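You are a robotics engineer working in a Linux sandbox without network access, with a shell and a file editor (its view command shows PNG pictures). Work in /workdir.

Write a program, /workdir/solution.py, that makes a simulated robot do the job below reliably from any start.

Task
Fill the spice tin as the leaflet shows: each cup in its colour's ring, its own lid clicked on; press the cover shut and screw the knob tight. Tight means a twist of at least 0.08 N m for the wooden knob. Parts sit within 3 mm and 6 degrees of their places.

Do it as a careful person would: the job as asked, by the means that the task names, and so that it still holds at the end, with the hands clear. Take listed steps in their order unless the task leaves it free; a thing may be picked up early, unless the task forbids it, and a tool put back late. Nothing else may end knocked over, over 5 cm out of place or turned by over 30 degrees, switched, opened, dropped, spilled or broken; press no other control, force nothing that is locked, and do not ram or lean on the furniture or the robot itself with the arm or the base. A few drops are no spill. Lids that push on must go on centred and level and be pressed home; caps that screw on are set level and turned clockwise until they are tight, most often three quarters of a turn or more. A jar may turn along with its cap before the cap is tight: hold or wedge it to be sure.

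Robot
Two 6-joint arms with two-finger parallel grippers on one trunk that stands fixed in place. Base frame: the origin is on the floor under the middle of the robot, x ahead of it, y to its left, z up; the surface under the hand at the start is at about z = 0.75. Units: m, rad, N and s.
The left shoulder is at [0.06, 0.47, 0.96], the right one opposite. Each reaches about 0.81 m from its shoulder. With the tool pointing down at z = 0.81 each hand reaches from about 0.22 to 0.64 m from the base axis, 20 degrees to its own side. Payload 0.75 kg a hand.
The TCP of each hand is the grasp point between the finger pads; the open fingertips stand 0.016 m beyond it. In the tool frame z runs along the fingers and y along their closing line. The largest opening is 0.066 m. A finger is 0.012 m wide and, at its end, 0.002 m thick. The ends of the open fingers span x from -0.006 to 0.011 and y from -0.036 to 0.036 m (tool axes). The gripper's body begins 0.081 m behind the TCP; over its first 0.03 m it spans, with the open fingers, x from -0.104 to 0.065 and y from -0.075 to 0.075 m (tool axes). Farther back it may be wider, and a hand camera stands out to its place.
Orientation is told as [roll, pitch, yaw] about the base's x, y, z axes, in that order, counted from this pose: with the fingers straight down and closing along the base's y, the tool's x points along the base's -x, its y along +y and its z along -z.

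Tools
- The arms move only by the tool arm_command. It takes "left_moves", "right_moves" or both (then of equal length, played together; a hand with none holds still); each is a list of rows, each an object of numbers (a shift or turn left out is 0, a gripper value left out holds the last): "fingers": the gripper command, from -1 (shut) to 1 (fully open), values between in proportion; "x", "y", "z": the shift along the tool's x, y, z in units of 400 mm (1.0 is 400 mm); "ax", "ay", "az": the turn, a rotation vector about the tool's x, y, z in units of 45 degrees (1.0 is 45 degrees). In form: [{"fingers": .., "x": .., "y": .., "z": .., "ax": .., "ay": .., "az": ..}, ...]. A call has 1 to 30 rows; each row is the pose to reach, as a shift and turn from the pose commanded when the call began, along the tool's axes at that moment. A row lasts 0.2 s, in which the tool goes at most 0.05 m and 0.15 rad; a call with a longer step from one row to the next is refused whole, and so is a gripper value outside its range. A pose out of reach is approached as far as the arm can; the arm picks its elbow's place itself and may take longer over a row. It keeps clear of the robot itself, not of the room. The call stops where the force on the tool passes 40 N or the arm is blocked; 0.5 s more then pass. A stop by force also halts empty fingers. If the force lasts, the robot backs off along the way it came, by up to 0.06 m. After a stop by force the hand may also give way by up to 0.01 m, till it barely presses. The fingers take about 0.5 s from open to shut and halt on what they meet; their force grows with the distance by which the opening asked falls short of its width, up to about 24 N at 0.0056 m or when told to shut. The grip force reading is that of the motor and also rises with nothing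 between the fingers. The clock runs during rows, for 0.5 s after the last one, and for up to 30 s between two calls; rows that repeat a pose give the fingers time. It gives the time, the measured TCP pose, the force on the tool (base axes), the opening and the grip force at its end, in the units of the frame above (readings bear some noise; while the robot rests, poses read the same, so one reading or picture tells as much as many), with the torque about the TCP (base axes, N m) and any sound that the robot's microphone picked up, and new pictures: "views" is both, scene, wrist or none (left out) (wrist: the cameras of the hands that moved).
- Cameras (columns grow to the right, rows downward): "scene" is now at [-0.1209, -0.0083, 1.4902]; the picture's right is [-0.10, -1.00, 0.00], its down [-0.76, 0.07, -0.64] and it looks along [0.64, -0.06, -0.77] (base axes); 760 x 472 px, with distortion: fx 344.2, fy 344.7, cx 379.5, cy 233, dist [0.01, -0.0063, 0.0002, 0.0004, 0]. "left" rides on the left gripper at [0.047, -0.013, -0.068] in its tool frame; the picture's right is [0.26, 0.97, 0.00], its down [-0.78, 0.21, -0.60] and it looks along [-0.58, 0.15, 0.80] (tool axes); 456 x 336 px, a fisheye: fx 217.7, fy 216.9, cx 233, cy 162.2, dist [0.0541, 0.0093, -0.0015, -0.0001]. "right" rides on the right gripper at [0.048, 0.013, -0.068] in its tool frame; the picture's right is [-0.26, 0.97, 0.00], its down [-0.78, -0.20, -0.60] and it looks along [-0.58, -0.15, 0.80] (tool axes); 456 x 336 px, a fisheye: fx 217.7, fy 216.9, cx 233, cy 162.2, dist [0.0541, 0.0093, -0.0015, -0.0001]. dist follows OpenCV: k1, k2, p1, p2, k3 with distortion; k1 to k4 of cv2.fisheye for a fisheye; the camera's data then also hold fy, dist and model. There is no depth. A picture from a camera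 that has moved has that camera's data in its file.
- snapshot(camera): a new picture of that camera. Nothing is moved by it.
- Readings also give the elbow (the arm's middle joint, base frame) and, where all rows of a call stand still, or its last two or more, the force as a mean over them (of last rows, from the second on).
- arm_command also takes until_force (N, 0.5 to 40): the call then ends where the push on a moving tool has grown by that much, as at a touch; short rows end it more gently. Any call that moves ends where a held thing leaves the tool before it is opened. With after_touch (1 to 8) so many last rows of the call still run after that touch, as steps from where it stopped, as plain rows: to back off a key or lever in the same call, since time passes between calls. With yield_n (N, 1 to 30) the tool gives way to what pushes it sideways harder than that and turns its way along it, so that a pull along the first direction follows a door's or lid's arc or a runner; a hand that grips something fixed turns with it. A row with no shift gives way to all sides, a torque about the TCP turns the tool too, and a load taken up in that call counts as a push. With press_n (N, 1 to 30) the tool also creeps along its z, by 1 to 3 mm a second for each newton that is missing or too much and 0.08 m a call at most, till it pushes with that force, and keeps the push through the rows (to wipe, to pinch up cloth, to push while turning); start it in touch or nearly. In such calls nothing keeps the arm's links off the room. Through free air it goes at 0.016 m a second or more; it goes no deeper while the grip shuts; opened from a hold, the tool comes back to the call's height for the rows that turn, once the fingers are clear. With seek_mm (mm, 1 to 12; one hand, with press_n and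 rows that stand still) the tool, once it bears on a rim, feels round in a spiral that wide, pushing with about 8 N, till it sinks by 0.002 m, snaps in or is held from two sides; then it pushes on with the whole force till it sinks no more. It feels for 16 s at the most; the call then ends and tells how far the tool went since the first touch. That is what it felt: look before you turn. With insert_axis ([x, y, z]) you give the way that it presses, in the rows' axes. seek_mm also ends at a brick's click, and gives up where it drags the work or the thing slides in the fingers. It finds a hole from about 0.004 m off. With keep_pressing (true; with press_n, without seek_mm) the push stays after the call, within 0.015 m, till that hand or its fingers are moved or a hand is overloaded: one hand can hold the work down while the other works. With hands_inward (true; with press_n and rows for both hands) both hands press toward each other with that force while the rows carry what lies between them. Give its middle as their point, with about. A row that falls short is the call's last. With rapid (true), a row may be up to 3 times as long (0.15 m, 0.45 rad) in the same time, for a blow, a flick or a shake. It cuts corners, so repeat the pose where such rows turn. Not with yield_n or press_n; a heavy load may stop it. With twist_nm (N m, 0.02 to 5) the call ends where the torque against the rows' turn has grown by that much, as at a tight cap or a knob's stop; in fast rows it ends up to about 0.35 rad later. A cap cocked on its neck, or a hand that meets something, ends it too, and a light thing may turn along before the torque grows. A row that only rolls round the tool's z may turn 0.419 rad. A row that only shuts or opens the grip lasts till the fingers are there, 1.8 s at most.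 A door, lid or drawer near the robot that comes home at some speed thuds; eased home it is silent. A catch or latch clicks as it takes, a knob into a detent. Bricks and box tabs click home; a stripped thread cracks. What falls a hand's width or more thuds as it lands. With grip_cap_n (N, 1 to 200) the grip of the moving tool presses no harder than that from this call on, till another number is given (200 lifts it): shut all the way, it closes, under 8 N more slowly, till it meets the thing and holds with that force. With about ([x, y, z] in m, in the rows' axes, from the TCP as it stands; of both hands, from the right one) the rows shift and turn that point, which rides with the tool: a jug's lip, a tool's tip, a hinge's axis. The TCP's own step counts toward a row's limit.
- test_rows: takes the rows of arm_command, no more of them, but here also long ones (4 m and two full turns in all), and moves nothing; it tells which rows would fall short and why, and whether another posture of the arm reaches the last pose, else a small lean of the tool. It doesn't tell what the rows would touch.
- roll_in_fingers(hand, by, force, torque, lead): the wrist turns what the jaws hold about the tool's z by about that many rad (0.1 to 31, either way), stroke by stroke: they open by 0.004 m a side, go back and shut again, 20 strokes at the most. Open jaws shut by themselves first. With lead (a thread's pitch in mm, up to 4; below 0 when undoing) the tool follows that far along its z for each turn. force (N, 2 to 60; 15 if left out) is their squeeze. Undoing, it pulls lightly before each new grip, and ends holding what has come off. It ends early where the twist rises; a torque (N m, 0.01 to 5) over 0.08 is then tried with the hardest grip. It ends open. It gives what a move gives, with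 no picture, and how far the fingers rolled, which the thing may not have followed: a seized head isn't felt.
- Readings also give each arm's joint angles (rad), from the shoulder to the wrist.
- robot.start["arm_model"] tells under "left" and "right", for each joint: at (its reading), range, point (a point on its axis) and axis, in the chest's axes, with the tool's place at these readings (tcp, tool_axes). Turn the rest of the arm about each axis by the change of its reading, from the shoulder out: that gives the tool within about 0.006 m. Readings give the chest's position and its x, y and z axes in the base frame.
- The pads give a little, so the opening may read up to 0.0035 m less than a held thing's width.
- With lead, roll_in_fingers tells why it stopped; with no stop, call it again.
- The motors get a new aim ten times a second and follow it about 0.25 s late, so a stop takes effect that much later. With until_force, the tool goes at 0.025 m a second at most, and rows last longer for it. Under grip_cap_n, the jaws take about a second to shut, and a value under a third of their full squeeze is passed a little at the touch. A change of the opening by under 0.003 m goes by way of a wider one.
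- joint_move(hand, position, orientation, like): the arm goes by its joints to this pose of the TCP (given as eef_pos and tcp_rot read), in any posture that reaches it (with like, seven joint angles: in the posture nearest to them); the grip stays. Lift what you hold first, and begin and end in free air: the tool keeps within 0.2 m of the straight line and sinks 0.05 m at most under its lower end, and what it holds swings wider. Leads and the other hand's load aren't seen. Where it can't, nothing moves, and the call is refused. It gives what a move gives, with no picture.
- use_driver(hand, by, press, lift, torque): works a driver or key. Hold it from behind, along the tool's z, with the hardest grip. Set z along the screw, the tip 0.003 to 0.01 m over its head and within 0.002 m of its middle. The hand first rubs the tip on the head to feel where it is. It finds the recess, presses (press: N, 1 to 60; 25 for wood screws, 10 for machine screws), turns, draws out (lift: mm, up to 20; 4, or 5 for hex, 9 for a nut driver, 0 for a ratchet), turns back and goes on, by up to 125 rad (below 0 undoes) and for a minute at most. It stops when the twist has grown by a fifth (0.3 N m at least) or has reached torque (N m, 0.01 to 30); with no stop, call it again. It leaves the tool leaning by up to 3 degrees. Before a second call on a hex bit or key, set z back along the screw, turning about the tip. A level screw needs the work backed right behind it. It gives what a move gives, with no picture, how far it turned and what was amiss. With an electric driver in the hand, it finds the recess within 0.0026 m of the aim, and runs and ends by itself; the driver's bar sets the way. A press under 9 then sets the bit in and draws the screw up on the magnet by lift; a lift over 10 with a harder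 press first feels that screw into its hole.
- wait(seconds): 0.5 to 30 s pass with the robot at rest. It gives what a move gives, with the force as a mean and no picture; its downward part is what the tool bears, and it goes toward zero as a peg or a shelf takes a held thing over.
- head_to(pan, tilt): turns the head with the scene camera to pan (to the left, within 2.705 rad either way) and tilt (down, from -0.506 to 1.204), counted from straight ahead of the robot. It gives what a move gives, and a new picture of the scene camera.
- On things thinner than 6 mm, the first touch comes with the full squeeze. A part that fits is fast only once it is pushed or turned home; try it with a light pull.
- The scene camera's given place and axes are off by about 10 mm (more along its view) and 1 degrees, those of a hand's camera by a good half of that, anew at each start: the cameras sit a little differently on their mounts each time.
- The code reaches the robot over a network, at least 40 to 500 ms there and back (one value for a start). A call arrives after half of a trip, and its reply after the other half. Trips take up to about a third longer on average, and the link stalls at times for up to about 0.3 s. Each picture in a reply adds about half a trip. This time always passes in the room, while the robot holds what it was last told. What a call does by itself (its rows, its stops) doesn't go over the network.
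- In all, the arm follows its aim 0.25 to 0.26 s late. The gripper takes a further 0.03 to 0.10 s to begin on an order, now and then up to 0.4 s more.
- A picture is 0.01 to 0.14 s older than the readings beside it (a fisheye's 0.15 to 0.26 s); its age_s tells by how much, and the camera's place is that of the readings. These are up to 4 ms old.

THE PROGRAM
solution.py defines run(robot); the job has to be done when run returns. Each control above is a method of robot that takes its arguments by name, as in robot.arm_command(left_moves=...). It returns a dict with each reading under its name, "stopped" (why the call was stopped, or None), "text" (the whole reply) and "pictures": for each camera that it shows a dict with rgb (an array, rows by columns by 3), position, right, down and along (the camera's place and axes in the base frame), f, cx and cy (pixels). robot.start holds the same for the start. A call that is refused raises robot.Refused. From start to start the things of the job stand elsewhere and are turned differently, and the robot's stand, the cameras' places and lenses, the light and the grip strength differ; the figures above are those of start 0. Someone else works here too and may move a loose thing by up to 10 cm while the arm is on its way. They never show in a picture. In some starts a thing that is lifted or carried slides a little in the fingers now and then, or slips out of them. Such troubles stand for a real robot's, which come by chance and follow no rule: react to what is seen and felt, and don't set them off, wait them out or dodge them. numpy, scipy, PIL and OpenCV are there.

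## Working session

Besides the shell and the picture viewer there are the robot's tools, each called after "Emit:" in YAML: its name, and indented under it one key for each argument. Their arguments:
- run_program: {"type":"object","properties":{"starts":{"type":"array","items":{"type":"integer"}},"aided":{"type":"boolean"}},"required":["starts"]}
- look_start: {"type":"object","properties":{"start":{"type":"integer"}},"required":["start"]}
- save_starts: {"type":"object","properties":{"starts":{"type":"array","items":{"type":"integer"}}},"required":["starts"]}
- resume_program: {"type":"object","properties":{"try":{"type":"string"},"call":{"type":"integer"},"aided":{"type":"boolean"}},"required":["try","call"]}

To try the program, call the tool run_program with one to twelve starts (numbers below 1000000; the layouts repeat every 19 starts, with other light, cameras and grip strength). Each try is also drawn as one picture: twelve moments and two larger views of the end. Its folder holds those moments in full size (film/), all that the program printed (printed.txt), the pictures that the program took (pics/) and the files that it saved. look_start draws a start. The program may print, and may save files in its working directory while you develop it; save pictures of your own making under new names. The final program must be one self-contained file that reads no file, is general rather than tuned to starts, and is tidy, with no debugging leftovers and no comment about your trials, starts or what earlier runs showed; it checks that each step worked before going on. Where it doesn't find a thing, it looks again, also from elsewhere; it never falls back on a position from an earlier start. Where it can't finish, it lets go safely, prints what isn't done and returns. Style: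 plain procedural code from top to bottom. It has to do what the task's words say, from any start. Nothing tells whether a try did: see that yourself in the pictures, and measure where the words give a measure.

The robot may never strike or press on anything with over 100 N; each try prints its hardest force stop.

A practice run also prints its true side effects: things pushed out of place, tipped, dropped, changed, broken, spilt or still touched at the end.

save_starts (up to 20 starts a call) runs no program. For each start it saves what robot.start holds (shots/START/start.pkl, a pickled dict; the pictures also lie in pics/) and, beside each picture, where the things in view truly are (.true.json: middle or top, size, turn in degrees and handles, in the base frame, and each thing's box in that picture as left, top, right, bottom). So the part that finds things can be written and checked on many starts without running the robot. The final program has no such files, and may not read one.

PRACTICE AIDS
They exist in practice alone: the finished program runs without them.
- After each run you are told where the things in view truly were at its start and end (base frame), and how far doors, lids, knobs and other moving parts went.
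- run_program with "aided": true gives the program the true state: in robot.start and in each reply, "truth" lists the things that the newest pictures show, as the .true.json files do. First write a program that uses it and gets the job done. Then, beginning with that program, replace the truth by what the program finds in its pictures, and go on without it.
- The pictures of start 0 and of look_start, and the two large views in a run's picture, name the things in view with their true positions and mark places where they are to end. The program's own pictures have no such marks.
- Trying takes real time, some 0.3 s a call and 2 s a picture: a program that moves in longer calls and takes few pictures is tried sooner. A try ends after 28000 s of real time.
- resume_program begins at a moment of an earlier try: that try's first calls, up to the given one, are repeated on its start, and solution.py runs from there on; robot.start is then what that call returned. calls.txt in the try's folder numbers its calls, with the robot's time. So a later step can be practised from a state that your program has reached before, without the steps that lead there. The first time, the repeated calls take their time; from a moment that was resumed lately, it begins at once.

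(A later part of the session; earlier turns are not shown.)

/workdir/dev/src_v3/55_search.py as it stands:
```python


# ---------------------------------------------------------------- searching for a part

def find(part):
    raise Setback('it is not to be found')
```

```bash
cd /workdir && cat src/30_motion.py src/35_plan.py
```

```text
# ---------------------------------------------------------------- moving the arms

def wrist_of(hand, tool):
    return tool[..., :3, 3] - HAND_LENGTH * tool[..., :3, 2] - SHOULDER[hand]


def band_and_sag(q):
    """Each joint's dead band, and how far the arm's weight pulls it from its motor's aim."""
    reach = (about('y', q[1]) @ UPPER_ARM)[0] + FOREARM * np.sin(q[1] + q[2]) - 0.45
    lean = (about('y', q[1] + q[2]) @ about('z', q[3]) @ about('y', q[4]))[0, 2]
    return (np.array([4.2, 11.7 + 22 * reach, 6.7, 1.9, 1.2, 5.3]) / 1000,
            np.array([0, 16 + 55 * reach + 5 * lean, 7.5, 0, 1.2 + 8 * lean, 0]) / 1000)


def row_between(start, end):
    step = change_between(np.eye(4), np.linalg.inv(start) @ end) / ([0.4] * 3 + [np.pi / 4] * 3)
    return dict(zip(('x', 'y', 'z', 'ax', 'ay', 'az'), step.tolist()))


def listen(reply):
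    """Keep track of whether the last thing pressed on has snapped and not popped off again."""
    heard = str(reply.get('heard'))
    if 'snap' in heard or 'pop' in heard:
        state['snapped'] = heard.rfind('snap') > heard.rfind('pop')
    return reply


def command(hand, rows, **options):
    reading = state['reading'] = listen(state['robot'].arm_command(**{hand + '_moves': rows}, **options))
    part = state['holding'].get(hand)
    if part and reading[hand + '_finger_gap'] < 0.5 * GRIP[part[1]][1]:
        del state['holding'][hand]
        state['last_seen'] = tool_pose(hand)[:3, 3]
        raise Setback('it slipped out of the fingers')
    return reading


def give(hand, q):
    """How far each motor's aim must lead its joint for the fingers to push straight down with one newton."""
    return -slopes(lambda q: forward(hand, q) @ pose(PAD), q)[2] / STIFFNESS


def follow(hand, path, gap=None, push=0.0, **options):
    """Take the tool through these poses, pushing down at the end with so many newtons.

    Each motor's aim leads its joint by the dead band, in the way that it goes."""
    first = q = read_joints(hand)
    slack = state['slack'][hand]
    aim = q - band_and_sag(q)[1] + slack
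    aims, turn_per_row = [forward(hand, aim)], 0.43 if options.get('rapid') else 0.143
    for i, tool in enumerate(path):
        goal = inverse(hand, tool) - offsets(hand)[:6]
        band, sag = band_and_sag(goal)
        lead = push * min(1, (i + 1) / min(len(path), 5)) * give(hand, goal) if push else 0
        slack = np.clip(slack + 25 * (goal - q) + lead, -0.85 * band, 0.85 * band)
        q, aim = goal, goal - sag + slack + lead
        last, step = aims[-1], change_between(aims[-1], forward(hand, aim))
        count = int(max(np.linalg.norm(step[:3]) / 0.047, np.linalg.norm(step[3:]) / turn_per_row)) + 1
        aims += [nudge(last, step * (k + 1) / count) for k in range(count)]
    aims.append(aims[-1])
    for i in range(0, len(aims) - 1, 30):
        rows = [row_between(aims[i], end) for end in aims[i + 1:i + 31]]
        if gap is not None:
            rows[0]['fingers'] = 2 * gap / OPEN - 1
        if command(hand, rows, **options)['stopped']:
            state['slack'][hand] = np.zeros(6)
            return False
    q = read_joints(hand)
    band, sag = band_and_sag(q)
    left = aim + sag - q
    dragged = (np.abs(slack) > 0.84 * band) & ((q - first) * np.sign(slack) > 0.0008) & (len(aims) < 7)
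    state['slack'][hand] = left if push else np.where(dragged, np.sign(slack) * band, np.clip(left, -band, band))
    return True


def line(start, end, step=0.02):
    change = change_between(start, end)
    count = int(max(np.linalg.norm(change[:3]) / step, np.linalg.norm(change[3:]) / 0.12)) + 1
    return [nudge(start, change * (i + 1) / count) for i in range(count)]


def glide(hand, goal, step=0.02, **options):
    return follow(hand, line(tool_pose(hand), goal, step), **options)


def settle(hand, goal, point=FINGERTIP, within=0.0005):
    """Correct until this point of the tool is where it lies in the goal pose."""
    for _ in range(4):
        miss = carried(tool_pose(hand), point) - carried(goal, point)
        if np.linalg.norm(miss * [1, 1, 0.5]) < within or not glide(hand, goal):
            break


def work_fingers(hand, gap, **options):
    command(hand, [{'fingers': 2 * gap / OPEN - 1}, {}], **options)
    return state['reading'][hand + '_finger_gap']


def arch(hand, start, goal, held=None, bulge=0.03, draw_in=0.0):
    """A way between two poses: the wrist goes over a flat arch and turns within its range, a held thing stays level."""
    q0, q1, w0, w1 = inverse(hand, start), inverse(hand, goal), wrist_of(hand, start), wrist_of(hand, goal)
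    count = int(max((np.linalg.norm(w1 - w0) + 2 * draw_in) / 0.025, np.abs(q1 - q0).max() / 0.09)) + 3
    path = []
    for t in np.arange(1, count) / count:
        t = (t + t * t * (3 - 2 * t)) / 2
        wrist = w0 + t * (w1 - w0) + bulge * np.sin(np.pi * t) * UP
        radius = min(np.hypot(*wrist[:2]) - draw_in * np.sin(np.pi * t), np.sqrt(REACH ** 2 - wrist[2] ** 2))
        wrist[:2] = radius * unit(wrist[:2])
        q = np.r_[inverse(hand, pose(SHOULDER[hand] + wrist + HAND_LENGTH * UP))[:3], (q0 + t * (q1 - q0))[3:]]
        axes = forward(hand, q)[:3, :3]
        if held is not None:
            axes = levelled(pose(axes=axes) @ held)[:3, :3] @ held[:3, :3].T
        path.append(pose(SHOULDER[hand] + wrist + HAND_LENGTH * axes[:, 2], axes))
    return path + [goal]


def park_pose(hand):
    return pose(SHOULDER[hand] + [0.26, 0, 0.04], FINGERS_DOWN)


# ---------------------------------------------------------------- planning

def finger_points(gap):
    fingers = finger_slices(gap, 24)
    return np.concatenate([fingers, (fingers + np.roll(fingers, 1, 2)) / 2], 2).reshape(-1, 3)


def hand_points(gap):
    """Points under the gripper's body, then on the fingers, in the tool frame."""
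    return np.vstack([grid(*reach, step=0.0125) + middle for middle, reach in HAND_BODY] + [finger_points(gap)])


def clearance(points, things, may_dip=0):
    """The least distance from these points to the tin, the leaflet, the platform and these things.

    The last may_dip points may reach into the tin."""
    local, on_mat = (carried(np.linalg.inv(frame), points) for frame in (tin_pose(), mat_pose()))
    outside = np.hypot(*local[:, :2].T) - TIN_OUTER
    outside[len(points) - may_dip:] = np.maximum(outside, TIN_INNER - TIN_OUTER - outside)[len(points) - may_dip:]
    gaps = [np.maximum(outside, local[:, 2] - RIM_Z).min(), leaflet_distance(on_mat).min() - 0.003,
            2 * (on_mat[:, 2] - ground(on_mat)).min(),
            np.maximum(points[:, 0] - PLATFORM_EDGE, points[:, 2] - PLATFORM_TOP).min() - 0.002]
    low = points[local[:, 2] < 0.11]
    for (_, kind), frame in things.items() if len(low) else ():
        x, y, z = ((low - frame[:3, 3]) @ frame[:3, :3]).T
        ends = np.maximum(z - SIZE[kind][1], -z if tilt_of(frame) > 0.6 else -1)
        gaps.append(np.maximum(np.hypot(x, y) - SIZE[kind][0], ends).min())
        if kind == 'cover':
            gaps.append(np.maximum(np.hypot(x, y) - 0.013, z - 0.032).min())
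    return min(gaps)


def strain(hand, tool, reach=REACH):
    """0 for an easy posture, growing toward the arm's limits, and infinite beyond them."""
    stretch = np.linalg.norm(wrist_of(hand, tool))
    if not 0.2 < stretch < reach:
        return np.inf
    q = inverse(hand, tool)
    if abs(q[3]) > 1.35 or not 0.3 < q[4] < 2.05 or abs(q[5]) > 2.85:
        return np.inf
    return max(0, stretch - 0.57) * 12 + max(0, 0.7 - q[4]) + max(0, abs(q[5]) - 2.2) * 0.3 + abs(q[5]) * 0.02


def viewpoint(hand, target, yaw, distance):
    """A free pose from which the hand's camera sees the target between the fingers, looking about toward yaw."""
    mount, best = mount_pose(hand)[:3, 3], (np.inf, None)
    for turned in (0, -0.25, 0.25, -0.5, 0.5, -0.8, 0.8):
        for lean in (0, 0.15, 0.3, 0.45):
            for farther in (0, 0.04, 0.08):
                axes = tool_axes(yaw + turned, lean)
                tool = pose(target - axes @ (mount + (distance + farther) * unit([0, 0, 0.035] - mount)), axes)
                cost = abs(turned) + 0.8 * lean + 5 * farther + strain(hand, tool)
                if cost < best[0] and tool[2, 3] > tin_pose()[2, 3] + 0.1 and \
                        clearance(carried(tool, hand_points(OPEN)), known_things()) > 0.025:
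                    best = (cost, tool)
    return best[1]


def bearing_from(hand, place):
    return np.arctan2(*(place - SHOULDER[hand])[1::-1])


def travel(hand, goal, **options):
    """Go to a pose over the first arch that is free."""
    part, start, best = state['holding'].get(hand), tool_pose(hand), (-np.inf, None)
    points, things, level = hand_points(OPEN)[::3], known_things(part), None
    if part:
        points = np.vstack([points, body_points(part[1], state['held'])])
        level = state['held'] if max(tilt_of(tool @ state['held']) for tool in (start, goal)) < 0.5 else None
    for bulge, draw_in in ((0.02, 0), (0.05, 0.05), (0.06, 0.12), (0.08, 0.2)):
        path = arch(hand, start, goal, level, bulge, draw_in)
        room = [clearance(carried(tool, points), things) for tool in path]
        best = max(best, (min(room), path), key=lambda option: option[0])
        if min(room) > min(0.02, room[0] - 0.002, room[-1] - 0.002):
            break
    state['room'] = best[0]
    if not follow(hand, best[1], **options):
        raise Setback(f"the {hand} arm {state['reading']['stopped']}")


def park(hand):
    if np.linalg.norm(change_between(tool_pose(hand), park_pose(hand))) > 0.1:
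        travel(hand, park_pose(hand))


def other_hand(hand):
    return HANDS[1 - HANDS.index(hand)]
```

```bash
cd /workdir && cat src/36_grips.py src/40_survey.py src/55_search.py
```

```text
def seat_in_tin(part):
    colour, kind = part
    x, y = ring_centre(colour)[:2] if kind in ('cup', 'lid') else SMALL_HOLE.get(kind, (0, 0))
    return pose([x, y, SEAT_Z[kind]], about('z', -np.pi / 2 if kind == 'spoon' else 0))


def seat_of(part):
    """Where the part belongs now; a lid goes on its cup as that stands."""
    seat = seat_in_tin(part)
    if part[1] == 'lid':
        seat[:2, 3] = state['placed'][part[0], 'cup'][:2, 3]
    return tin_pose() @ seat


def grip_pose(kind, yaw, lean):
    """The tool's pose in the frame of the part that it holds."""
    axes = tool_axes(yaw, lean)
    return pose(GRIP[kind][0] * UP - axes @ PAD, axes)


def body_points(kind, frame):
    if kind == 'cover':
        return corners_of(frame, SIZE[kind][0], 0, SIZE[kind][1])
    profile = np.array(PROFILE[kind] + [(3.5, 57)] * (kind == 'spoon')) / 1000
    return carried(frame, np.vstack([radius * spokes(24) + z * UP for radius, z in profile]))


def middle_of(kind, frame):
    return carried(frame, SIZE[kind][1] / 2 * UP)


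def resting(kind, place, axes):
    """The part turned like this, with its middle over this place and its lowest point on it."""
    frame = pose(place - axes @ (SIZE[kind][1] / 2 * UP), axes)
    return raised(frame, place[2] - body_points(kind, frame)[:, 2].min())


def carry_height(kind, frame):
    """How far a part at this pose must rise to pass over the tin."""
    return max(0.02, tin_pose()[2, 3] + RIM_Z + 0.012 - body_points(kind, frame)[:, 2].min())


def things_round(part, frame):
    """What a hand must mind that holds the part at this pose."""
    return {other: at for other, at in known_things(part).items()
            if np.linalg.norm((at - frame)[:2, 3]) < 0.15 + SIZE[other[1]][0]
            and not (other in state['placed'] and other == (part[0], 'cup'))}


def posture_cost(hand, kind, frame, tool, rise):
    """How awkward this pose of the tool is, at the part and when lifted, and how badly its camera sees the part's foot."""
    lean, camera = np.arccos(min(1, -tool[2, 2])), carried(tool, state['mount'][hand][:3, 3])
    cost = max(strain(hand, tool), strain(hand, raised(tool, rise))) + 0.75 * lean + 2 * max(0, tool[2, 0])
    if cost < np.inf and np.linalg.norm((frame - tin_pose())[:2, 3]) < TIN_INNER:
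        foot = frame[:3, 3] + ENTRY[kind] * UP + SIZE[kind][0] * unit((camera - frame[:3, 3]) * [1, 1, 0])
        cost += 0.5 * behind_tin_wall(foot[None], camera, tin_pose())[0] if kind != 'cover' else 0
        if kind == 'knob':
            turning = [strain(hand, turned_about(frame, tool, -angle)) for angle in (1.2, 2.4, 3.6)]
            cost += 2 * lean + max(turning[:2]) + min(turning[2], 1)
    return cost


def turned_about(frame, tool, angle):
    """The tool's pose turned about the upright line through the frame's origin."""
    return pose(frame[:3, 3]) @ pose(axes=about('z', angle)) @ pose(-frame[:3, 3]) @ tool


def cramp_cost(points, things):
    return np.interp(clearance(points, things, len(finger_points(0))), [-0.002, 0.002, 0.006, 0.015], [8, 1, 0.2, 0], np.inf)


def hold_cost(hand, part, frame, tool, spare):
    points = carried(tool, hand_points(min(OPEN, GRIP[part[1]][1] + spare)))
    return posture_cost(hand, part[1], frame, tool, carry_height(part[1], frame)) + cramp_cost(points, things_round(part, frame))


def holds(part, frame, spare):
    """For each hand and lean toward the part's axis, the cheapest way to hold the part at this pose: cost and yaw."""
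    kind, things, result = part[1], things_round(part, frame), {}
    points, rise = hand_points(min(OPEN, GRIP[kind][1] + spare)), carry_height(kind, frame)
    yaws = np.radians(np.arange(-180, 180, 180 if kind == 'spoon' else 7.5))
    spins = np.array([pose(axes=about('z', yaw)) for yaw in yaws])
    for lean in np.arange(-31, 32) / 10:
        tools = frame @ spins @ grip_pose(kind, 0, lean)
        fit = (tools[:, 2, 2] < -0.52) & (tools[:, 2, 0] < 0.72) & (np.abs(tools[:, 2, 1]) < 0.35)
        for hand in HANDS:
            within = np.flatnonzero(fit & (np.linalg.norm(wrist_of(hand, tools), axis=1) < REACH))
            for cost, i in sorted((posture_cost(hand, kind, frame, tools[i], rise), i) for i in within):
                if cost >= result.get((hand, lean), (np.inf,))[0]:
                    break
                cost += cramp_cost(carried(tools[i], points), things)
                if cost < result.get((hand, lean), (np.inf,))[0]:
                    result[hand, lean] = (cost, yaws[i])
    return result


def free_places(part, count):
    """Places on the mat with room for the part, those first that both hands reach best."""
    radius = max(SIZE[part[1]][0], SIZE[part[1]][1] / 2)
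    local = grid(0.14, 0.38, 0, step=0.01) + [-0.01, 0, MAT_Z]
    places = carried(mat_pose(), local)
    room = np.min([np.hypot(*(places - tin_pose()[:3, 3])[:, :2].T) - TIN_OUTER - 0.005, leaflet_distance(local),
                   places[:, 0] - PLATFORM_EDGE - 0.02]
                  + [np.hypot(*(places - at[:3, 3])[:, :2].T) - SIZE[other[1]][0]
                     for other, at in known_things(part).items()], axis=0) - radius
    far = np.max([np.linalg.norm(places - SHOULDER[hand], axis=1) for hand in HANDS], axis=0) - np.minimum(room, 0.04)
    chosen = []
    for i in np.argsort(far):
        if room[i] > 0.015 and len(chosen) < count and all(np.linalg.norm(places[i] - other) > 0.055 for other in chosen):
            chosen.append(places[i])
    return chosen


def stopovers(part, start):
    """Poses in which the part can be left for the other hand or for another grip."""
    attitudes = [about('z', yaw) for yaw in np.radians(np.arange(0, 180, 30 if part == SPOON else 180))]
    if tilt_of(start) > 0.6:
        attitudes += [about('z', yaw) @ about('y', np.pi / 2) for yaw in np.radians(np.arange(0, 360, 60))]
    if tilt_of(start) > 2.4:
        attitudes.append(about('y', np.pi))
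    return [resting(part[1], place, axes) for place in free_places(part, 8) for axes in attitudes]


def cheapest_leg(taking, leaving):
    return min(((taking[key][0] + leaving[key][0], key) for key in taking if key in leaving), default=(np.inf, None))


def plan_leg(part):
    """The first leg of the part's cheapest route to its seat, straight or by way of stopovers."""
    start, seat = where(part), seat_of(part)
    taking, goals, leaving, to_go = holds(part, start, 0.014), [seat], [holds(part, seat, 0.006)], [0]
    if cheapest_leg(taking, leaving[0])[0] > 3.5:
        goals += stopovers(part, start)
        leaving += [holds(part, goal, 0.014) for goal in goals[1:]]
        legs = np.array([[cheapest_leg(one, other)[0] for other in leaving] for one in leaving])
        to_go = np.r_[0, np.full(len(goals) - 1, np.inf)]
        for _ in range(3):
            to_go = np.minimum(to_go, 1.5 + (legs + to_go).min(1))
    cost, best = min((cheapest_leg(taking, one)[0] + to_go[i], i) for i, one in enumerate(leaving))
    if cost == np.inf:
        return None
    key = cheapest_leg(taking, leaving[best])[1]
    return dict(cost=cost, hand=key[0], lean=key[1], take_cost=taking[key][0], take_yaw=taking[key][1],
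                leave_yaw=leaving[best][key][1], stopover=goals[best] if best else None)


# ---------------------------------------------------------------- looking round

def picture_from(camera):
    return listen(state['robot'].snapshot(camera=camera))['pictures'][camera]


def look(hand):
    q = read_joints(hand)
    view = make_view(picture_from(hand), camera_pose(hand, q), hand, q, state['reading'][hand + '_finger_gap'])
    return dict(view, white=state['white'].get(hand))


def look_at(hand, target, yaw, distance):
    tool = viewpoint(hand, target, yaw, distance)
    if tool is None:
        return None
    park(other_hand(hand))
    travel(hand, tool, gap=OPEN)
    return look(hand)


def scene_view():
    view = make_view(picture_from('scene'), mat_pose() @ state['scene'])
    return dict(view, white=mat_colour(view))


def find_tin():
    """Find the tin in the scene camera's picture, turning the head if need be, and tie that camera to it."""
    for turn_head in (None, (0.0, 0.9), (0.3, 0.8), (-0.3, 0.8)):
        if turn_head:
            state['reading'] = state['robot'].head_to(pan=turn_head[0], tilt=turn_head[1])
        picture = picture_from('scene')
        view = make_view(picture, given_frame(picture))
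        tin = search_rings(view, pose([0.45, 0, PLATE_HEIGHT]), 0.35, np.radians(np.arange(-12, 13, 4)))
        seen, _, share, _ = fit_outline(view, rings_outline, tin, np.diag([0.01, 0.01, 0.012, 0.018, 0.018, 0.04]) ** 2,
                                        lambda points, eye: behind_tin_wall(points, eye, tin), reaches=(2, 1.5, 1.5, 1))
        if share > 0.6:
            state['calib'][24:] = *tin[:3, 3], np.arctan2(seen[1, 0], seen[0, 0])
            state['scene'] = np.linalg.inv(seen) @ view['frame']
            return view
    raise Setback('the tin is not to be seen')


def calibrate(hand):
    """Look at the tin from three sides, and at the fingers; gives the pictures."""
    views = []
    for turned, distance in ((0, 0.26), (0.9, 0.24), (-0.9, 0.24), (0.4, 0.3), (-0.4, 0.3)):
        middle = tin_pose()[:3, 3]
        view = look_at(hand, middle, bearing_from(hand, middle) + turned, distance) if len(views) < 3 else None
        if view and (calibrate_on_fingers(view, not views) or views):
            reach = 0.05 if len(views) < 2 else 0.02
            if calibrate_on_tin(view, start=search_rings(view, tin_pose(), reach, state['calib'][27] + np.arange(-3, 4) * 0.04)):
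                views.append(view)
    if len(views) < 2:
        raise Setback(f'the {hand} camera does not make out the tin and its own fingers')
    state['white'][hand] = np.median([mat_colour(view) for view in views], axis=0)
    return views


def look_over_table(hand):
    """Pictures of this hand's side of the table, and of the places that the tin and the platform hide."""
    side, views = 1 if hand == 'left' else -1, []
    for x, y, yaw in ((0.14, 0.03, -1.2), (0.1, 0.33, 0), (-0.1, 0.36, 0.3), (-0.1, 0.15, -0.6)):
        view = look_at(hand, carried(mat_pose(), np.array([x, side * y, MAT_Z])), side * yaw, 0.28)
        if view:
            calibrate_on_tin(view)
            views.append(view)
    return views


def begin(robot):
    joint_and_mount = [0.01, 0.01, 0.01, 0.035, 0.035, 0.04, 0.004, 0.004, 0.006, 0.01, 0.01, 0.01]
    state.update(robot=robot, reading=robot.start, calib=np.r_[np.zeros(24), 0.45, 0, PLATE_HEIGHT, 0],
                 spread=np.diag(2 * joint_and_mount + [0.012, 0.012, 0.0015, 0.02]) ** 2, mat=np.eye(4),
                 slack={hand: np.zeros(6) for hand in HANDS}, loose={}, placed={}, holding={}, white={}, snapped=False)
    state['mount'] = {hand: np.linalg.inv(tool_pose(hand)) @ given_frame(robot.start['pictures'][hand]) for hand in HANDS}


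def survey():
    """Calibrate both arms on the tin, and map the parts on the table."""
    for hand in HANDS:
        follow(hand, arch(hand, tool_pose(hand), park_pose(hand)), gap=OPEN)
    scene, views = find_tin(), []
    for hand in HANDS[::-1]:
        views += calibrate(hand) + look_over_table(hand)
    for view in views:
        view.update(frame=camera_pose(view['hand'], view['q']), white=state['white'][view['hand']])
    scene['frame'] = mat_pose() @ state['scene']
    scene['white'] = mat_colour(scene)
    state['loose'] = spot_things([scene] + views, PARTS, {})
    for part in {PESTLE, SPOON} & set(state['loose']):
        state['loose'][part[1], 'sleeve'] = state['loose'][part]


# ---------------------------------------------------------------- searching for a part

def find(part):
    for hand in HANDS:
        park(hand)
    views = [scene_view()]
    for hand in HANDS:
        view = look_at(hand, tin_pose()[:3, 3], bearing_from(hand, tin_pose()[:3, 3]), 0.24)
        tie_view(view)
        views += [view] + look_over_table(hand)
    state['loose'].update(spot_things(views, [part], known_things()))
    if part not in state['loose']:
        raise Setback('it is not to be found')
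```

```bash
cd /workdir && cat src/50_handle.py src/60_job.py
```

```text
# ---------------------------------------------------------------- taking and leaving things

def spread_of(place, angles, axes=np.eye(3), lever=np.zeros(3)):
    """A covariance of poses from standard deviations along and about these axes; lever leads from the pivot to the pose."""
    effect = np.block([[axes, np.cross(axes.T, lever).T], [0 * axes, axes]])
    return effect @ np.diag(np.r_[place, angles] ** 2) @ effect.T


def colour_share(view, part, frame, hidden):
    """How much of the part's colour the picture has just inside its outline."""
    rows = visible_outline(view, shape_of(part), frame, hidden)
    if len(rows) < 6:
        return 0.0
    pixels, normals = drawn(view, rows, frame)
    return sample(likeness(view, part), pixels - 2.5 * normals).mean()


def hiding(part):
    """The test for points of this part that the tin, its ring plate or another thing hides."""
    hidden = hidden_by({other: at for other, at in known_things(part).items() if other != (part[0], 'cup')})
    return lambda points, eye: hidden(points, eye) | blocked(points, eye, tin_pose(), TIN_INNER, -0.003, -0.002)


def grounded(kind, frame):
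    """The pose moved up or down till the part rests on the mat or the table, and whether it is near the step between them."""
    beyond = beyond_mat(carried(np.linalg.inv(mat_pose()), frame[:3, 3]))
    at_step = -0.012 < beyond < SIZE[kind][0] + 0.012 and kind in ('cup', 'lid', 'knob')
    on_mat = beyond < 0.012 and tilt_of(frame) < 0.1 if at_step else beyond < 0.012
    if not at_step and tilt_of(frame) < 0.6:
        frame = levelled(frame)
    return raised(frame, mat_pose()[2, 3] + (MAT_Z if on_mat else TABLE_Z) - body_points(kind, frame)[:, 2].min()), at_step


def over_tin(kind, frame):
    return np.linalg.norm((frame - tin_pose())[:2, 3]) < TIN_OUTER + 0.9 * SIZE[kind][0] * (kind == 'cover')


def locate(view, part, expected, reach):
    """The part's pose as the picture shows it within reach of the expected one, or None."""
    kind, shape, hidden, like = part[1], shape_of(part), hiding(part), likeness(view, part)
    centre = search_outline(view, shape, [expected], grid(reach, reach, 0, step=0.002), hidden, 1.5, like)
    centre, uneven = (centre, True) if over_tin(kind, centre) else grounded(kind, centre)
    slant, fits = 0.1 if uneven or tilt_of(centre) > 0.6 else 0.008, []
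    prior = spread_of([0.01, 0.01, 0.0007 if part[0] == 'brass' else 0.003], [slant, slant, 0.1 if slant > 0.01 else 0.02])
    for tilt in [np.zeros(3)] + list(0.2 * spokes(6)) * int(uneven):
        start = search_outline(view, shape, [nudge(centre, np.r_[0, 0, 0, tilt])], grid(0.009, 0.009, 0, step=0.0015),
                               hidden, 1.2, like)
        fits.append(fit_outline(view, shape, centre, prior, hidden, start))
    seen, _, share, count = max(fits, key=lambda fit: fit[2])
    state['fit'] = (share, count, seen, colour_share(view, part, seen, hidden))
    if share < 0.5 or count < 12 or colour_share(view, part, seen, hidden) < 0.08:
        return None
    if over_tin(kind, seen):
        return seen
    rest, ray = grounded(kind, seen)[0], middle_of(kind, seen) - view['frame'][:3, 3]
    return nudge(rest, np.r_[ray[:2] * (rest - seen)[2, 3] / ray[2], 0, 0, 0, 0])


def see_in_hand(view, part, held, settled):
    """The held part's pose as the picture shows it, or None. It counts as slid only if that fits far better."""
    tool = view['frame'] @ np.linalg.inv(mount_pose(view['hand']))
    shape, expected, hidden = shape_of(part, in_hand=True), tool @ held, hiding(part)
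    in_hand = tool[:3, :3], expected[:3, 3] - carried(tool, PAD)
    if settled:
        stayed, _, kept, _ = fit_outline(view, shape, expected, spread_of([0.0001] * 3, [0.002] * 3), hidden, reaches=(1.5,))
    else:
        prior = spread_of([0.001, 0.0005, 0.0007], [0.03, 0.01, 0.02], *in_hand)
        start = search_outline(view, shape, [expected], grid(0.002, 0.001, 0.001, step=0.0005) @ tool[:3, :3].T, hidden, 1.0)
        stayed, _, kept, _ = fit_outline(view, shape, expected, prior, hidden, start)
    prior = spread_of([0.003, 0.001, 0.003], [0.03, 0.02 if part[0] == 'brass' else 0.1, 0.03], *in_hand)
    for reach, pivots in ((0.006, [0]), (0.014, np.linspace(-0.45, 0.45, 7))):
        frames = [tool @ pose(PAD, about('y', pivot)) @ pose(-PAD) @ held for pivot in pivots]
        start = search_outline(view, shape, frames, grid(reach, 0.001, reach, step=0.001) @ tool[:3, :3].T, hidden, 1.0)
        seen, _, share, count = fit_outline(view, shape, start if len(frames) > 1 else expected, prior, hidden, start)
        state['fit'] = (share, count, seen, kept, stayed)
        if kept > max(0.35, share - 0.2):
            return expected if settled else stayed
        if share > 0.5 and count > 12:
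            return seen
    return None


def see_held(hand, settled=True):
    """Update how the part lies in the hand; gives its pose, tied to the tin where that is in view."""
    part, view = state['holding'][hand], look(hand)
    seen = see_in_hand(view, part, state['held'], settled)
    if seen is None:
        raise Setback('it is not to be made out in the fingers')
    in_camera = np.linalg.inv(view['frame']) @ seen
    if part != COVER:
        tie_view(view, {part: seen})
    state['held'] = mount_pose(hand) @ in_camera
    return view['frame'] @ in_camera


def approach(part):
    """Bring a hand over the part and see exactly where that is, planning anew till the grip suits. Gives the plan."""
    for _ in range(4):
        leg = plan_leg(part)
        if leg is None:
            raise Setback('no hand can reach it')
        hand, grip, expected = leg['hand'], grip_pose(part[1], leg['take_yaw'], leg['lean']), where(part)
        park(other_hand(hand))
        travel(hand, raised(expected @ grip, 0.05), gap=OPEN)
        view = look(hand)
        seen = locate(view, part, expected, 0.02)
        del state['loose'][part]
        if seen is None:
            state['loose'].update(spot_things([view], [part], known_things(), expected[:3, 3]))
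            if part not in state['loose']:
                break
        else:
            state['loose'][part] = seen
            if np.linalg.norm((seen - expected)[:3, 3]) < 0.018 and \
                    hold_cost(hand, part, seen, seen @ grip, 0.014) < leg['take_cost'] + 0.8:
                return leg
    state['loose'].pop(part, None)
    raise Setback('it is not where it was')


def grasp(hand, part, grip):
    """Go down from over the part, shut the fingers on it and check that they hold it."""
    frame, width = where(part), GRIP[part[1]][1]
    glide(hand, raised(frame @ grip, 0.025), gap=min(OPEN, width + 0.014))
    glide(hand, frame @ grip, 0.01)
    settle(hand, frame @ grip, within=0.001)
    held = np.linalg.inv(tool_pose(hand)) @ frame
    arrived = np.linalg.norm(carried(held, GRIP[part[1]][0] * UP) - PAD) < 0.004
    state['held'] = pose(held[:3, 3] * [1, 0, 1], swing(held[:3, 2], unit(held[:3, 2] * [1, 0, 1])) @ held[:3, :3])
    if not arrived or not -0.005 < work_fingers(hand, 0) - width < 0.0025 or state['reading'][hand + '_finger_gap'] < 0.001:
        state['loose'].pop(part, None)
        work_fingers(hand, min(OPEN, width + 0.014))
        glide(hand, raised(tool_pose(hand), 0.06))
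        raise Setback('the fingers did not get hold of it')
    state['holding'][hand] = part


def take(part, leg):
    hand, frame = leg['hand'], where(part)
    grasp(hand, part, grip_pose(part[1], leg['take_yaw'], leg['lean']))
    del state['loose'][part]
    glide(hand, raised(tool_pose(hand), carry_height(part[1], frame)))
    see_held(hand, settled=False)


def let_go(hand, spare):
    """Ease off, open the fingers by so much and lift the hand clear. Gives the pose at which the part was left."""
    glide(hand, tool_pose(hand))
    part, frame = state['holding'].pop(hand), tool_pose(hand) @ state['held']
    work_fingers(hand, min(OPEN, GRIP[part[1]][1] + spare))
    glide(hand, raised(tool_pose(hand), 0.05))
    return frame


def bring(hand, goal, yaw, lean):
    """Carry the held part over the goal, with about this grip."""
    kind = state['holding'][hand][1]
    frame = aligned(goal @ grip_pose(kind, yaw, lean) @ state['held'], goal)
    travel(hand, raised(frame, carry_height(kind, goal)) @ np.linalg.inv(state['held']))


def sight(hand, goal_of):
    """Look at the held part; gives the tool's pose that puts it at its goal."""
    seen = see_held(hand)
    return aligned(seen, goal_of(state['holding'][hand])) @ np.linalg.inv(seen) @ tool_pose(hand)


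def miss_of(hand, target):
    """How far the held part's foot is from where it would be with the tool at the target."""
    return ((tool_pose(hand) - target) @ state['held'])[:3, 3]


def set_down(hand, goal, target):
    """Lower the held part from over the goal till it stands there, which it does with the tool at the target, and leave it."""
    part = state['holding'][hand]
    glide(hand, raised(target, 0.008))
    for _ in range(3):
        if miss_of(hand, target)[2] > 0.0008:
            glide(hand, raised(target, -0.0005), 0.003, push=0.7)
    left_at = let_go(hand, 0.014)
    state['loose'][part] = aligned(left_at, pose([*left_at[:2, 3], goal[2, 3]], goal[:3, :3]))


# ---------------------------------------------------------------- the steps of the job

def feel_round(hand, target, radius):
    """Spiral in on the target with a light push, so that a part that bears on an edge can drop past it."""
    angles = np.arange(1, 17) * np.pi / 4
    radii = radius * np.minimum(1, 2 - 2 * angles / angles[-1])
    follow(hand, [nudge(target, [r * np.cos(a), r * np.sin(a), 0, 0, 0, 0]) for a, r in zip(angles, radii)], push=1.5)


def hover(hand):
    """Centre the held part just over its seat; gives the tool's pose with the part seated."""
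    part = state['holding'][hand]
    height, target = ENTRY[part[1]] + 0.004, sight(hand, seat_of)
    if cramp_cost(carried(target, hand_points(min(OPEN, GRIP[part[1]][1] + 0.006))), things_round(part, seat_of(part))) > 6 \
            or strain(hand, target, REACH + 0.005) == np.inf:
        raise Setback('it lies badly in the fingers')
    for _ in range(3):
        glide(hand, raised(target, height + 0.002), 0.015)
        target = sight(hand, seat_of)
        if np.linalg.norm(change_between(raised(target, height), tool_pose(hand)) * [1, 1, 0.4, 0.1, 0.1, 0]) < 0.003:
            break
    settle(hand, raised(target, height), state['held'][:3, 3], 0.0007)
    return target


def height_over_seat(hand, target):
    """How high the held part is over its seat: by sight, unless its hole hides it."""
    part = state['holding'][hand]
    return miss_of(hand, target if part in (PESTLE, SPOON) else sight(hand, seat_of))[2]


def lower_into_seat(hand):
    """Lower the held part past the edge that it goes in or over, and on to its seat."""
    kind = state['holding'][hand][1]
    for attempt in range(5):
        target = hover(hand)
        past_edge = raised(target, ENTRY[kind] - 0.0045)
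        glide(hand, past_edge, 0.003, push=1)
        state['entry'] = miss_of(hand, target)
        if miss_of(hand, target)[2] > ENTRY[kind] - 0.003 and not state['snapped']:
            feel_round(hand, past_edge, 0.0015 + 0.0004 * attempt)
        if miss_of(hand, target)[2] < ENTRY[kind] - 0.003 and not state['snapped']:
            glide(hand, raised(target, -0.001), 0.004, push=5 if kind in ('lid', 'cover') else 2)
        if state['snapped'] or max(miss_of(hand, target)[2], height_over_seat(hand, target)) < 0.42 * ENTRY[kind]:
            return
        glide(hand, raised(target, ENTRY[kind] + 0.014), 0.01)
    raise Setback('it does not go into its place')


def see_seated(hand, part):
    """Check that the part sits in its place, and note exactly where."""
    view = look(hand)
    tie_view(view, {part: seat_of(part)})
    seat, shape, hidden = seat_of(part), shape_of(part), hiding(part)
    start = search_outline(view, shape, [seat], grid(0.003, 0.003, 0, step=0.001), hidden, 1.0, likeness(view, part))
    seen, _, share, count = fit_outline(view, shape, seat, spread_of([0.002, 0.002, 0.0004], [0.01, 0.01, 0.05]), hidden, start)
    state['fit'] = (share, count, seen, colour_share(view, part, seen, hidden))
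    seated = share > 0.38 and colour_share(view, part, seen, hidden) > 0.05
    if seated:
        state['placed'][part] = np.linalg.inv(tin_pose()) @ pose([*seen[:2, 3], seat[2, 3]], seat[:3, :3])
    return seated


def press_home(hand, part):
    """Press on the lid or cover with the fingertips."""
    axes, top = tool_pose(hand)[:3, :3], carried(seat_of(part), SIZE[part[1]][1] * UP)
    touch = pose(top - axes @ FINGERTIP, axes)
    glide(hand, raised(touch, 0.015), gap=0.044 if part == COVER else 0.024)
    glide(hand, touch, 0.004)
    for push in (8, 14, 22):
        if not state['snapped']:
            glide(hand, touch, push=push)
    glide(hand, raised(touch, 0.05), 0.015)
    work_fingers(hand, OPEN)


def seat_part(hand, part):
    state['snapped'] = False
    lower_into_seat(hand)
    left_at = let_go(hand, 0.006)
    if part[1] in ('lid', 'cover') and not state['snapped']:
        press_home(hand, part)
    for turned in (None, 0.7, -0.7):
        if turned:
            look_at(hand, left_at[:3, 3], bearing_from(hand, left_at[:3, 3]) + turned, 0.17)
        if see_seated(hand, part):
            return
    raise Setback('it does not sit in its place')


def screwing_pose(hand, roll, height):
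    """The tool upright on the stud's axis, rolled from straight ahead, the fingers well down the knob at this height."""
    seat = seat_of(KNOB)[:3, 3]
    return pose(seat + (height + 0.01 + PAD[2]) * UP, tool_axes(bearing_from(hand, seat) + roll))


def screwing_cost(hand):
    return max(strain(hand, screwing_pose(hand, 0, height)) for height in (0, 0.025))


def start_thread(hand):
    """Set the held knob on the stud and turn it clockwise as far as the arm can, so that the thread takes."""
    on_stud, path = raised(hover(hand), ENTRY['knob']), []
    glide(hand, raised(on_stud, -0.001), 0.003, push=1)
    for angle in np.arange(0.12, 4.6, 0.12):
        path.append(turned_about(on_stud @ state['held'], on_stud, -angle))
        if strain(hand, path[-1]) == np.inf:
            break
    follow(hand, path[:-1], push=3)
    let_go(hand, 0.012)


def knob_height(hand, about_height):
    """Look at the knob on its stud: how far it has still to go down."""
    view, expected = look(hand), raised(seat_of(KNOB), about_height)
    tin_may_have_slid(0.0015)
    tie_view(view, {KNOB: expected})
    seen = locate(view, KNOB, raised(seat_of(KNOB), about_height), 0.002)
    if seen is None or np.linalg.norm((seen - seat_of(KNOB))[:2, 3]) > 0.005:
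        raise Setback('it is not on its stud')
    return np.clip((seen - seat_of(KNOB))[2, 3], 0, ENTRY['knob'])


def is_tight(hand):
    """Roll on in small steps; does the twist rise to that of a tight knob?"""
    start = tool_pose(hand)
    for angle in np.arange(0.06, 0.5, 0.06):
        if read_joints(hand)[5] > 2.95:
            break
        follow(hand, [start @ pose(axes=about('z', angle))], push=4)
        if state['reading'][hand + '_wrist_torque'][2] > TIGHT:
            return True
    return False


def tighten():
    """Turn the knob down its stud stroke by stroke, till it is tight."""
    hand, height = min(HANDS, key=screwing_cost), ENTRY['knob'] - 0.0005
    park(other_hand(hand))
    travel(hand, screwing_pose(hand, 2.7, 0.03), gap=0.044)
    for _ in range(12):
        if not state['snapped']:
            press_home(hand, COVER)
        seen_height = knob_height(hand, height)
        glide(hand, screwing_pose(hand, 2.62, height), 0.01)
        glide(hand, screwing_pose(hand, 2.55, height))
        if abs(work_fingers(hand, 0) - GRIP['knob'][1]) > 0.005:
            raise Setback('the fingers did not get hold of it')
        stopped = not follow(hand, [screwing_pose(hand, roll, height) for roll in np.arange(2.45, -2.4, -0.13)], push=3, twist_nm=0.13)
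        height = max(0, height - (read_joints(hand)[5] + 2.55) * THREAD_PITCH / (2 * np.pi))
        tight = (stopped or state['reading'][hand + '_wrist_torque'][2] > 0.17) and seen_height < 0.003 and is_tight(hand)
        glide(hand, tool_pose(hand))
        work_fingers(hand, 0.044)
        if tight:
            glide(hand, raised(tool_pose(hand), 0.03))
            knob_height(hand, 0)
            state['placed'][KNOB] = seat_in_tin(KNOB)
            return
        back = read_joints(hand)[5]
        follow(hand, [screwing_pose(hand, roll, height) for roll in np.linspace(-back, 2.7, 15)[1:]], rapid=True)
    raise Setback('it does not get tight')


def grip_on_top(part):
    cost, (hand, lean), yaw = min((cost, key, yaw) for key, (cost, yaw) in holds(part, where(part), 0.014).items())
    return hand, grip_pose(part[1], yaw, lean)


def slide_tin(shift):
    """Slide the shut tin along the mat by the cover's boss or by the knob."""
    part = KNOB if KNOB in state['placed'] else COVER
    hand, grip = grip_on_top(part)
    park(other_hand(hand))
    travel(hand, raised(where(part) @ grip, 0.05), gap=OPEN)
    tie_view(look(hand))
    grasp(hand, part, grip)
    start = tool_pose(hand)
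    glide(hand, nudge(start, np.r_[shift, 0, 0, 0]), 0.005, push=5)
    move_tin(nudge(tin_pose(), np.r_[(tool_pose(hand) - start)[:2, 3], 0, 0, 0, 0]))
    let_go(hand, 0.014)
    tin_may_have_slid(0.003)
    tie_view(look(hand))
    if not state['snapped']:
        press_home(hand, COVER)


def shift_for_knob():
    """The least shift of the tin with which one hand can take the knob and one can turn it on the stud."""
    home, best = tin_pose(), (np.inf, np.zeros(3))
    for shift in [np.zeros(3)] + [reach * way for reach in (0.02, 0.04, 0.06) for way in spokes(12) if way[0] < 0]:
        cost = 1.5 * shift.any() + 25 * np.linalg.norm(shift)
        if cost < best[0] and home[0, 3] + shift[0] > PLATFORM_EDGE + TIN_OUTER + 0.02:
            move_tin(nudge(home, np.r_[shift, 0, 0, 0]))
            cost += min(map(screwing_cost, HANDS)) + min(holds(KNOB, where(KNOB), 0.014).values(), default=[np.inf])[0]
            best = min(best, (cost, shift), key=lambda option: option[0])
    move_tin(home)
    return best[1]


def put_aside(hand):
    """Stand what the hand still holds on the mat."""
    part = state['holding'][hand]
    glide(hand, raised(tool_pose(hand), carry_height(part[1], tool_pose(hand) @ state['held'])))
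    frame, options = tool_pose(hand) @ state['held'], []
    for place in free_places(part, 40):
        for yaw in np.radians(np.arange(0, 360, 20)):
            goal = resting(part[1], place, about('z', yaw) @ (levelled(frame) if tilt_of(frame) < 0.8 else frame)[:3, :3])
            options.append((hold_cost(hand, part, goal, goal @ np.linalg.inv(state['held']), 0.014)
                            + np.linalg.norm(place - frame[:3, 3]), goal))
    goal = min(options, key=lambda option: option[0])[1]
    travel(hand, raised(goal, carry_height(part[1], goal)) @ np.linalg.inv(state['held']))
    set_down(hand, goal, goal @ np.linalg.inv(state['held']))


def advance(part):
    """Take the part one leg on its way."""
    if part not in state['loose']:
        find(part)
    if part == KNOB and (shift := shift_for_knob()).any():
        slide_tin(shift)
    leg = approach(part)
    hand, goal = leg['hand'], seat_of(part) if leg['stopover'] is None else leg['stopover']
    take(part, leg)
    bring(hand, goal, leg['leave_yaw'], leg['lean'])
    if leg['stopover'] is not None:
        set_down(hand, goal, sight(hand, lambda part: goal))
    elif part == KNOB:
        start_thread(hand)
        tighten()
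    else:
        seat_part(hand, part)


def put_in_place(part):
    for _ in range(6):
        try:
            for hand in list(state['holding']):
                put_aside(hand)
            advance(part)
        except Setback as setback:
            print(f"{' '.join(part)}: {setback}")
        if part in state['placed']:
            return
    raise Setback(f"the {' '.join(part)} could not be put in its place")


def run(robot):
    begin(robot)
    try:
        survey()
        for part in PARTS:
            put_in_place(part)
        if np.linalg.norm(state['mat'][:2, 3]) > 0.012:
            slide_tin((mat_pose() - tin_pose())[:3, 3])
        print('The tin is filled, shut and screwed tight.')
    except Setback as setback:
        print(f"Not finished: {setback}. Still to do: {', '.join(' '.join(part) for part in PARTS if part not in state['placed'])}.")
    for hand in HANDS:
        park(hand)
```

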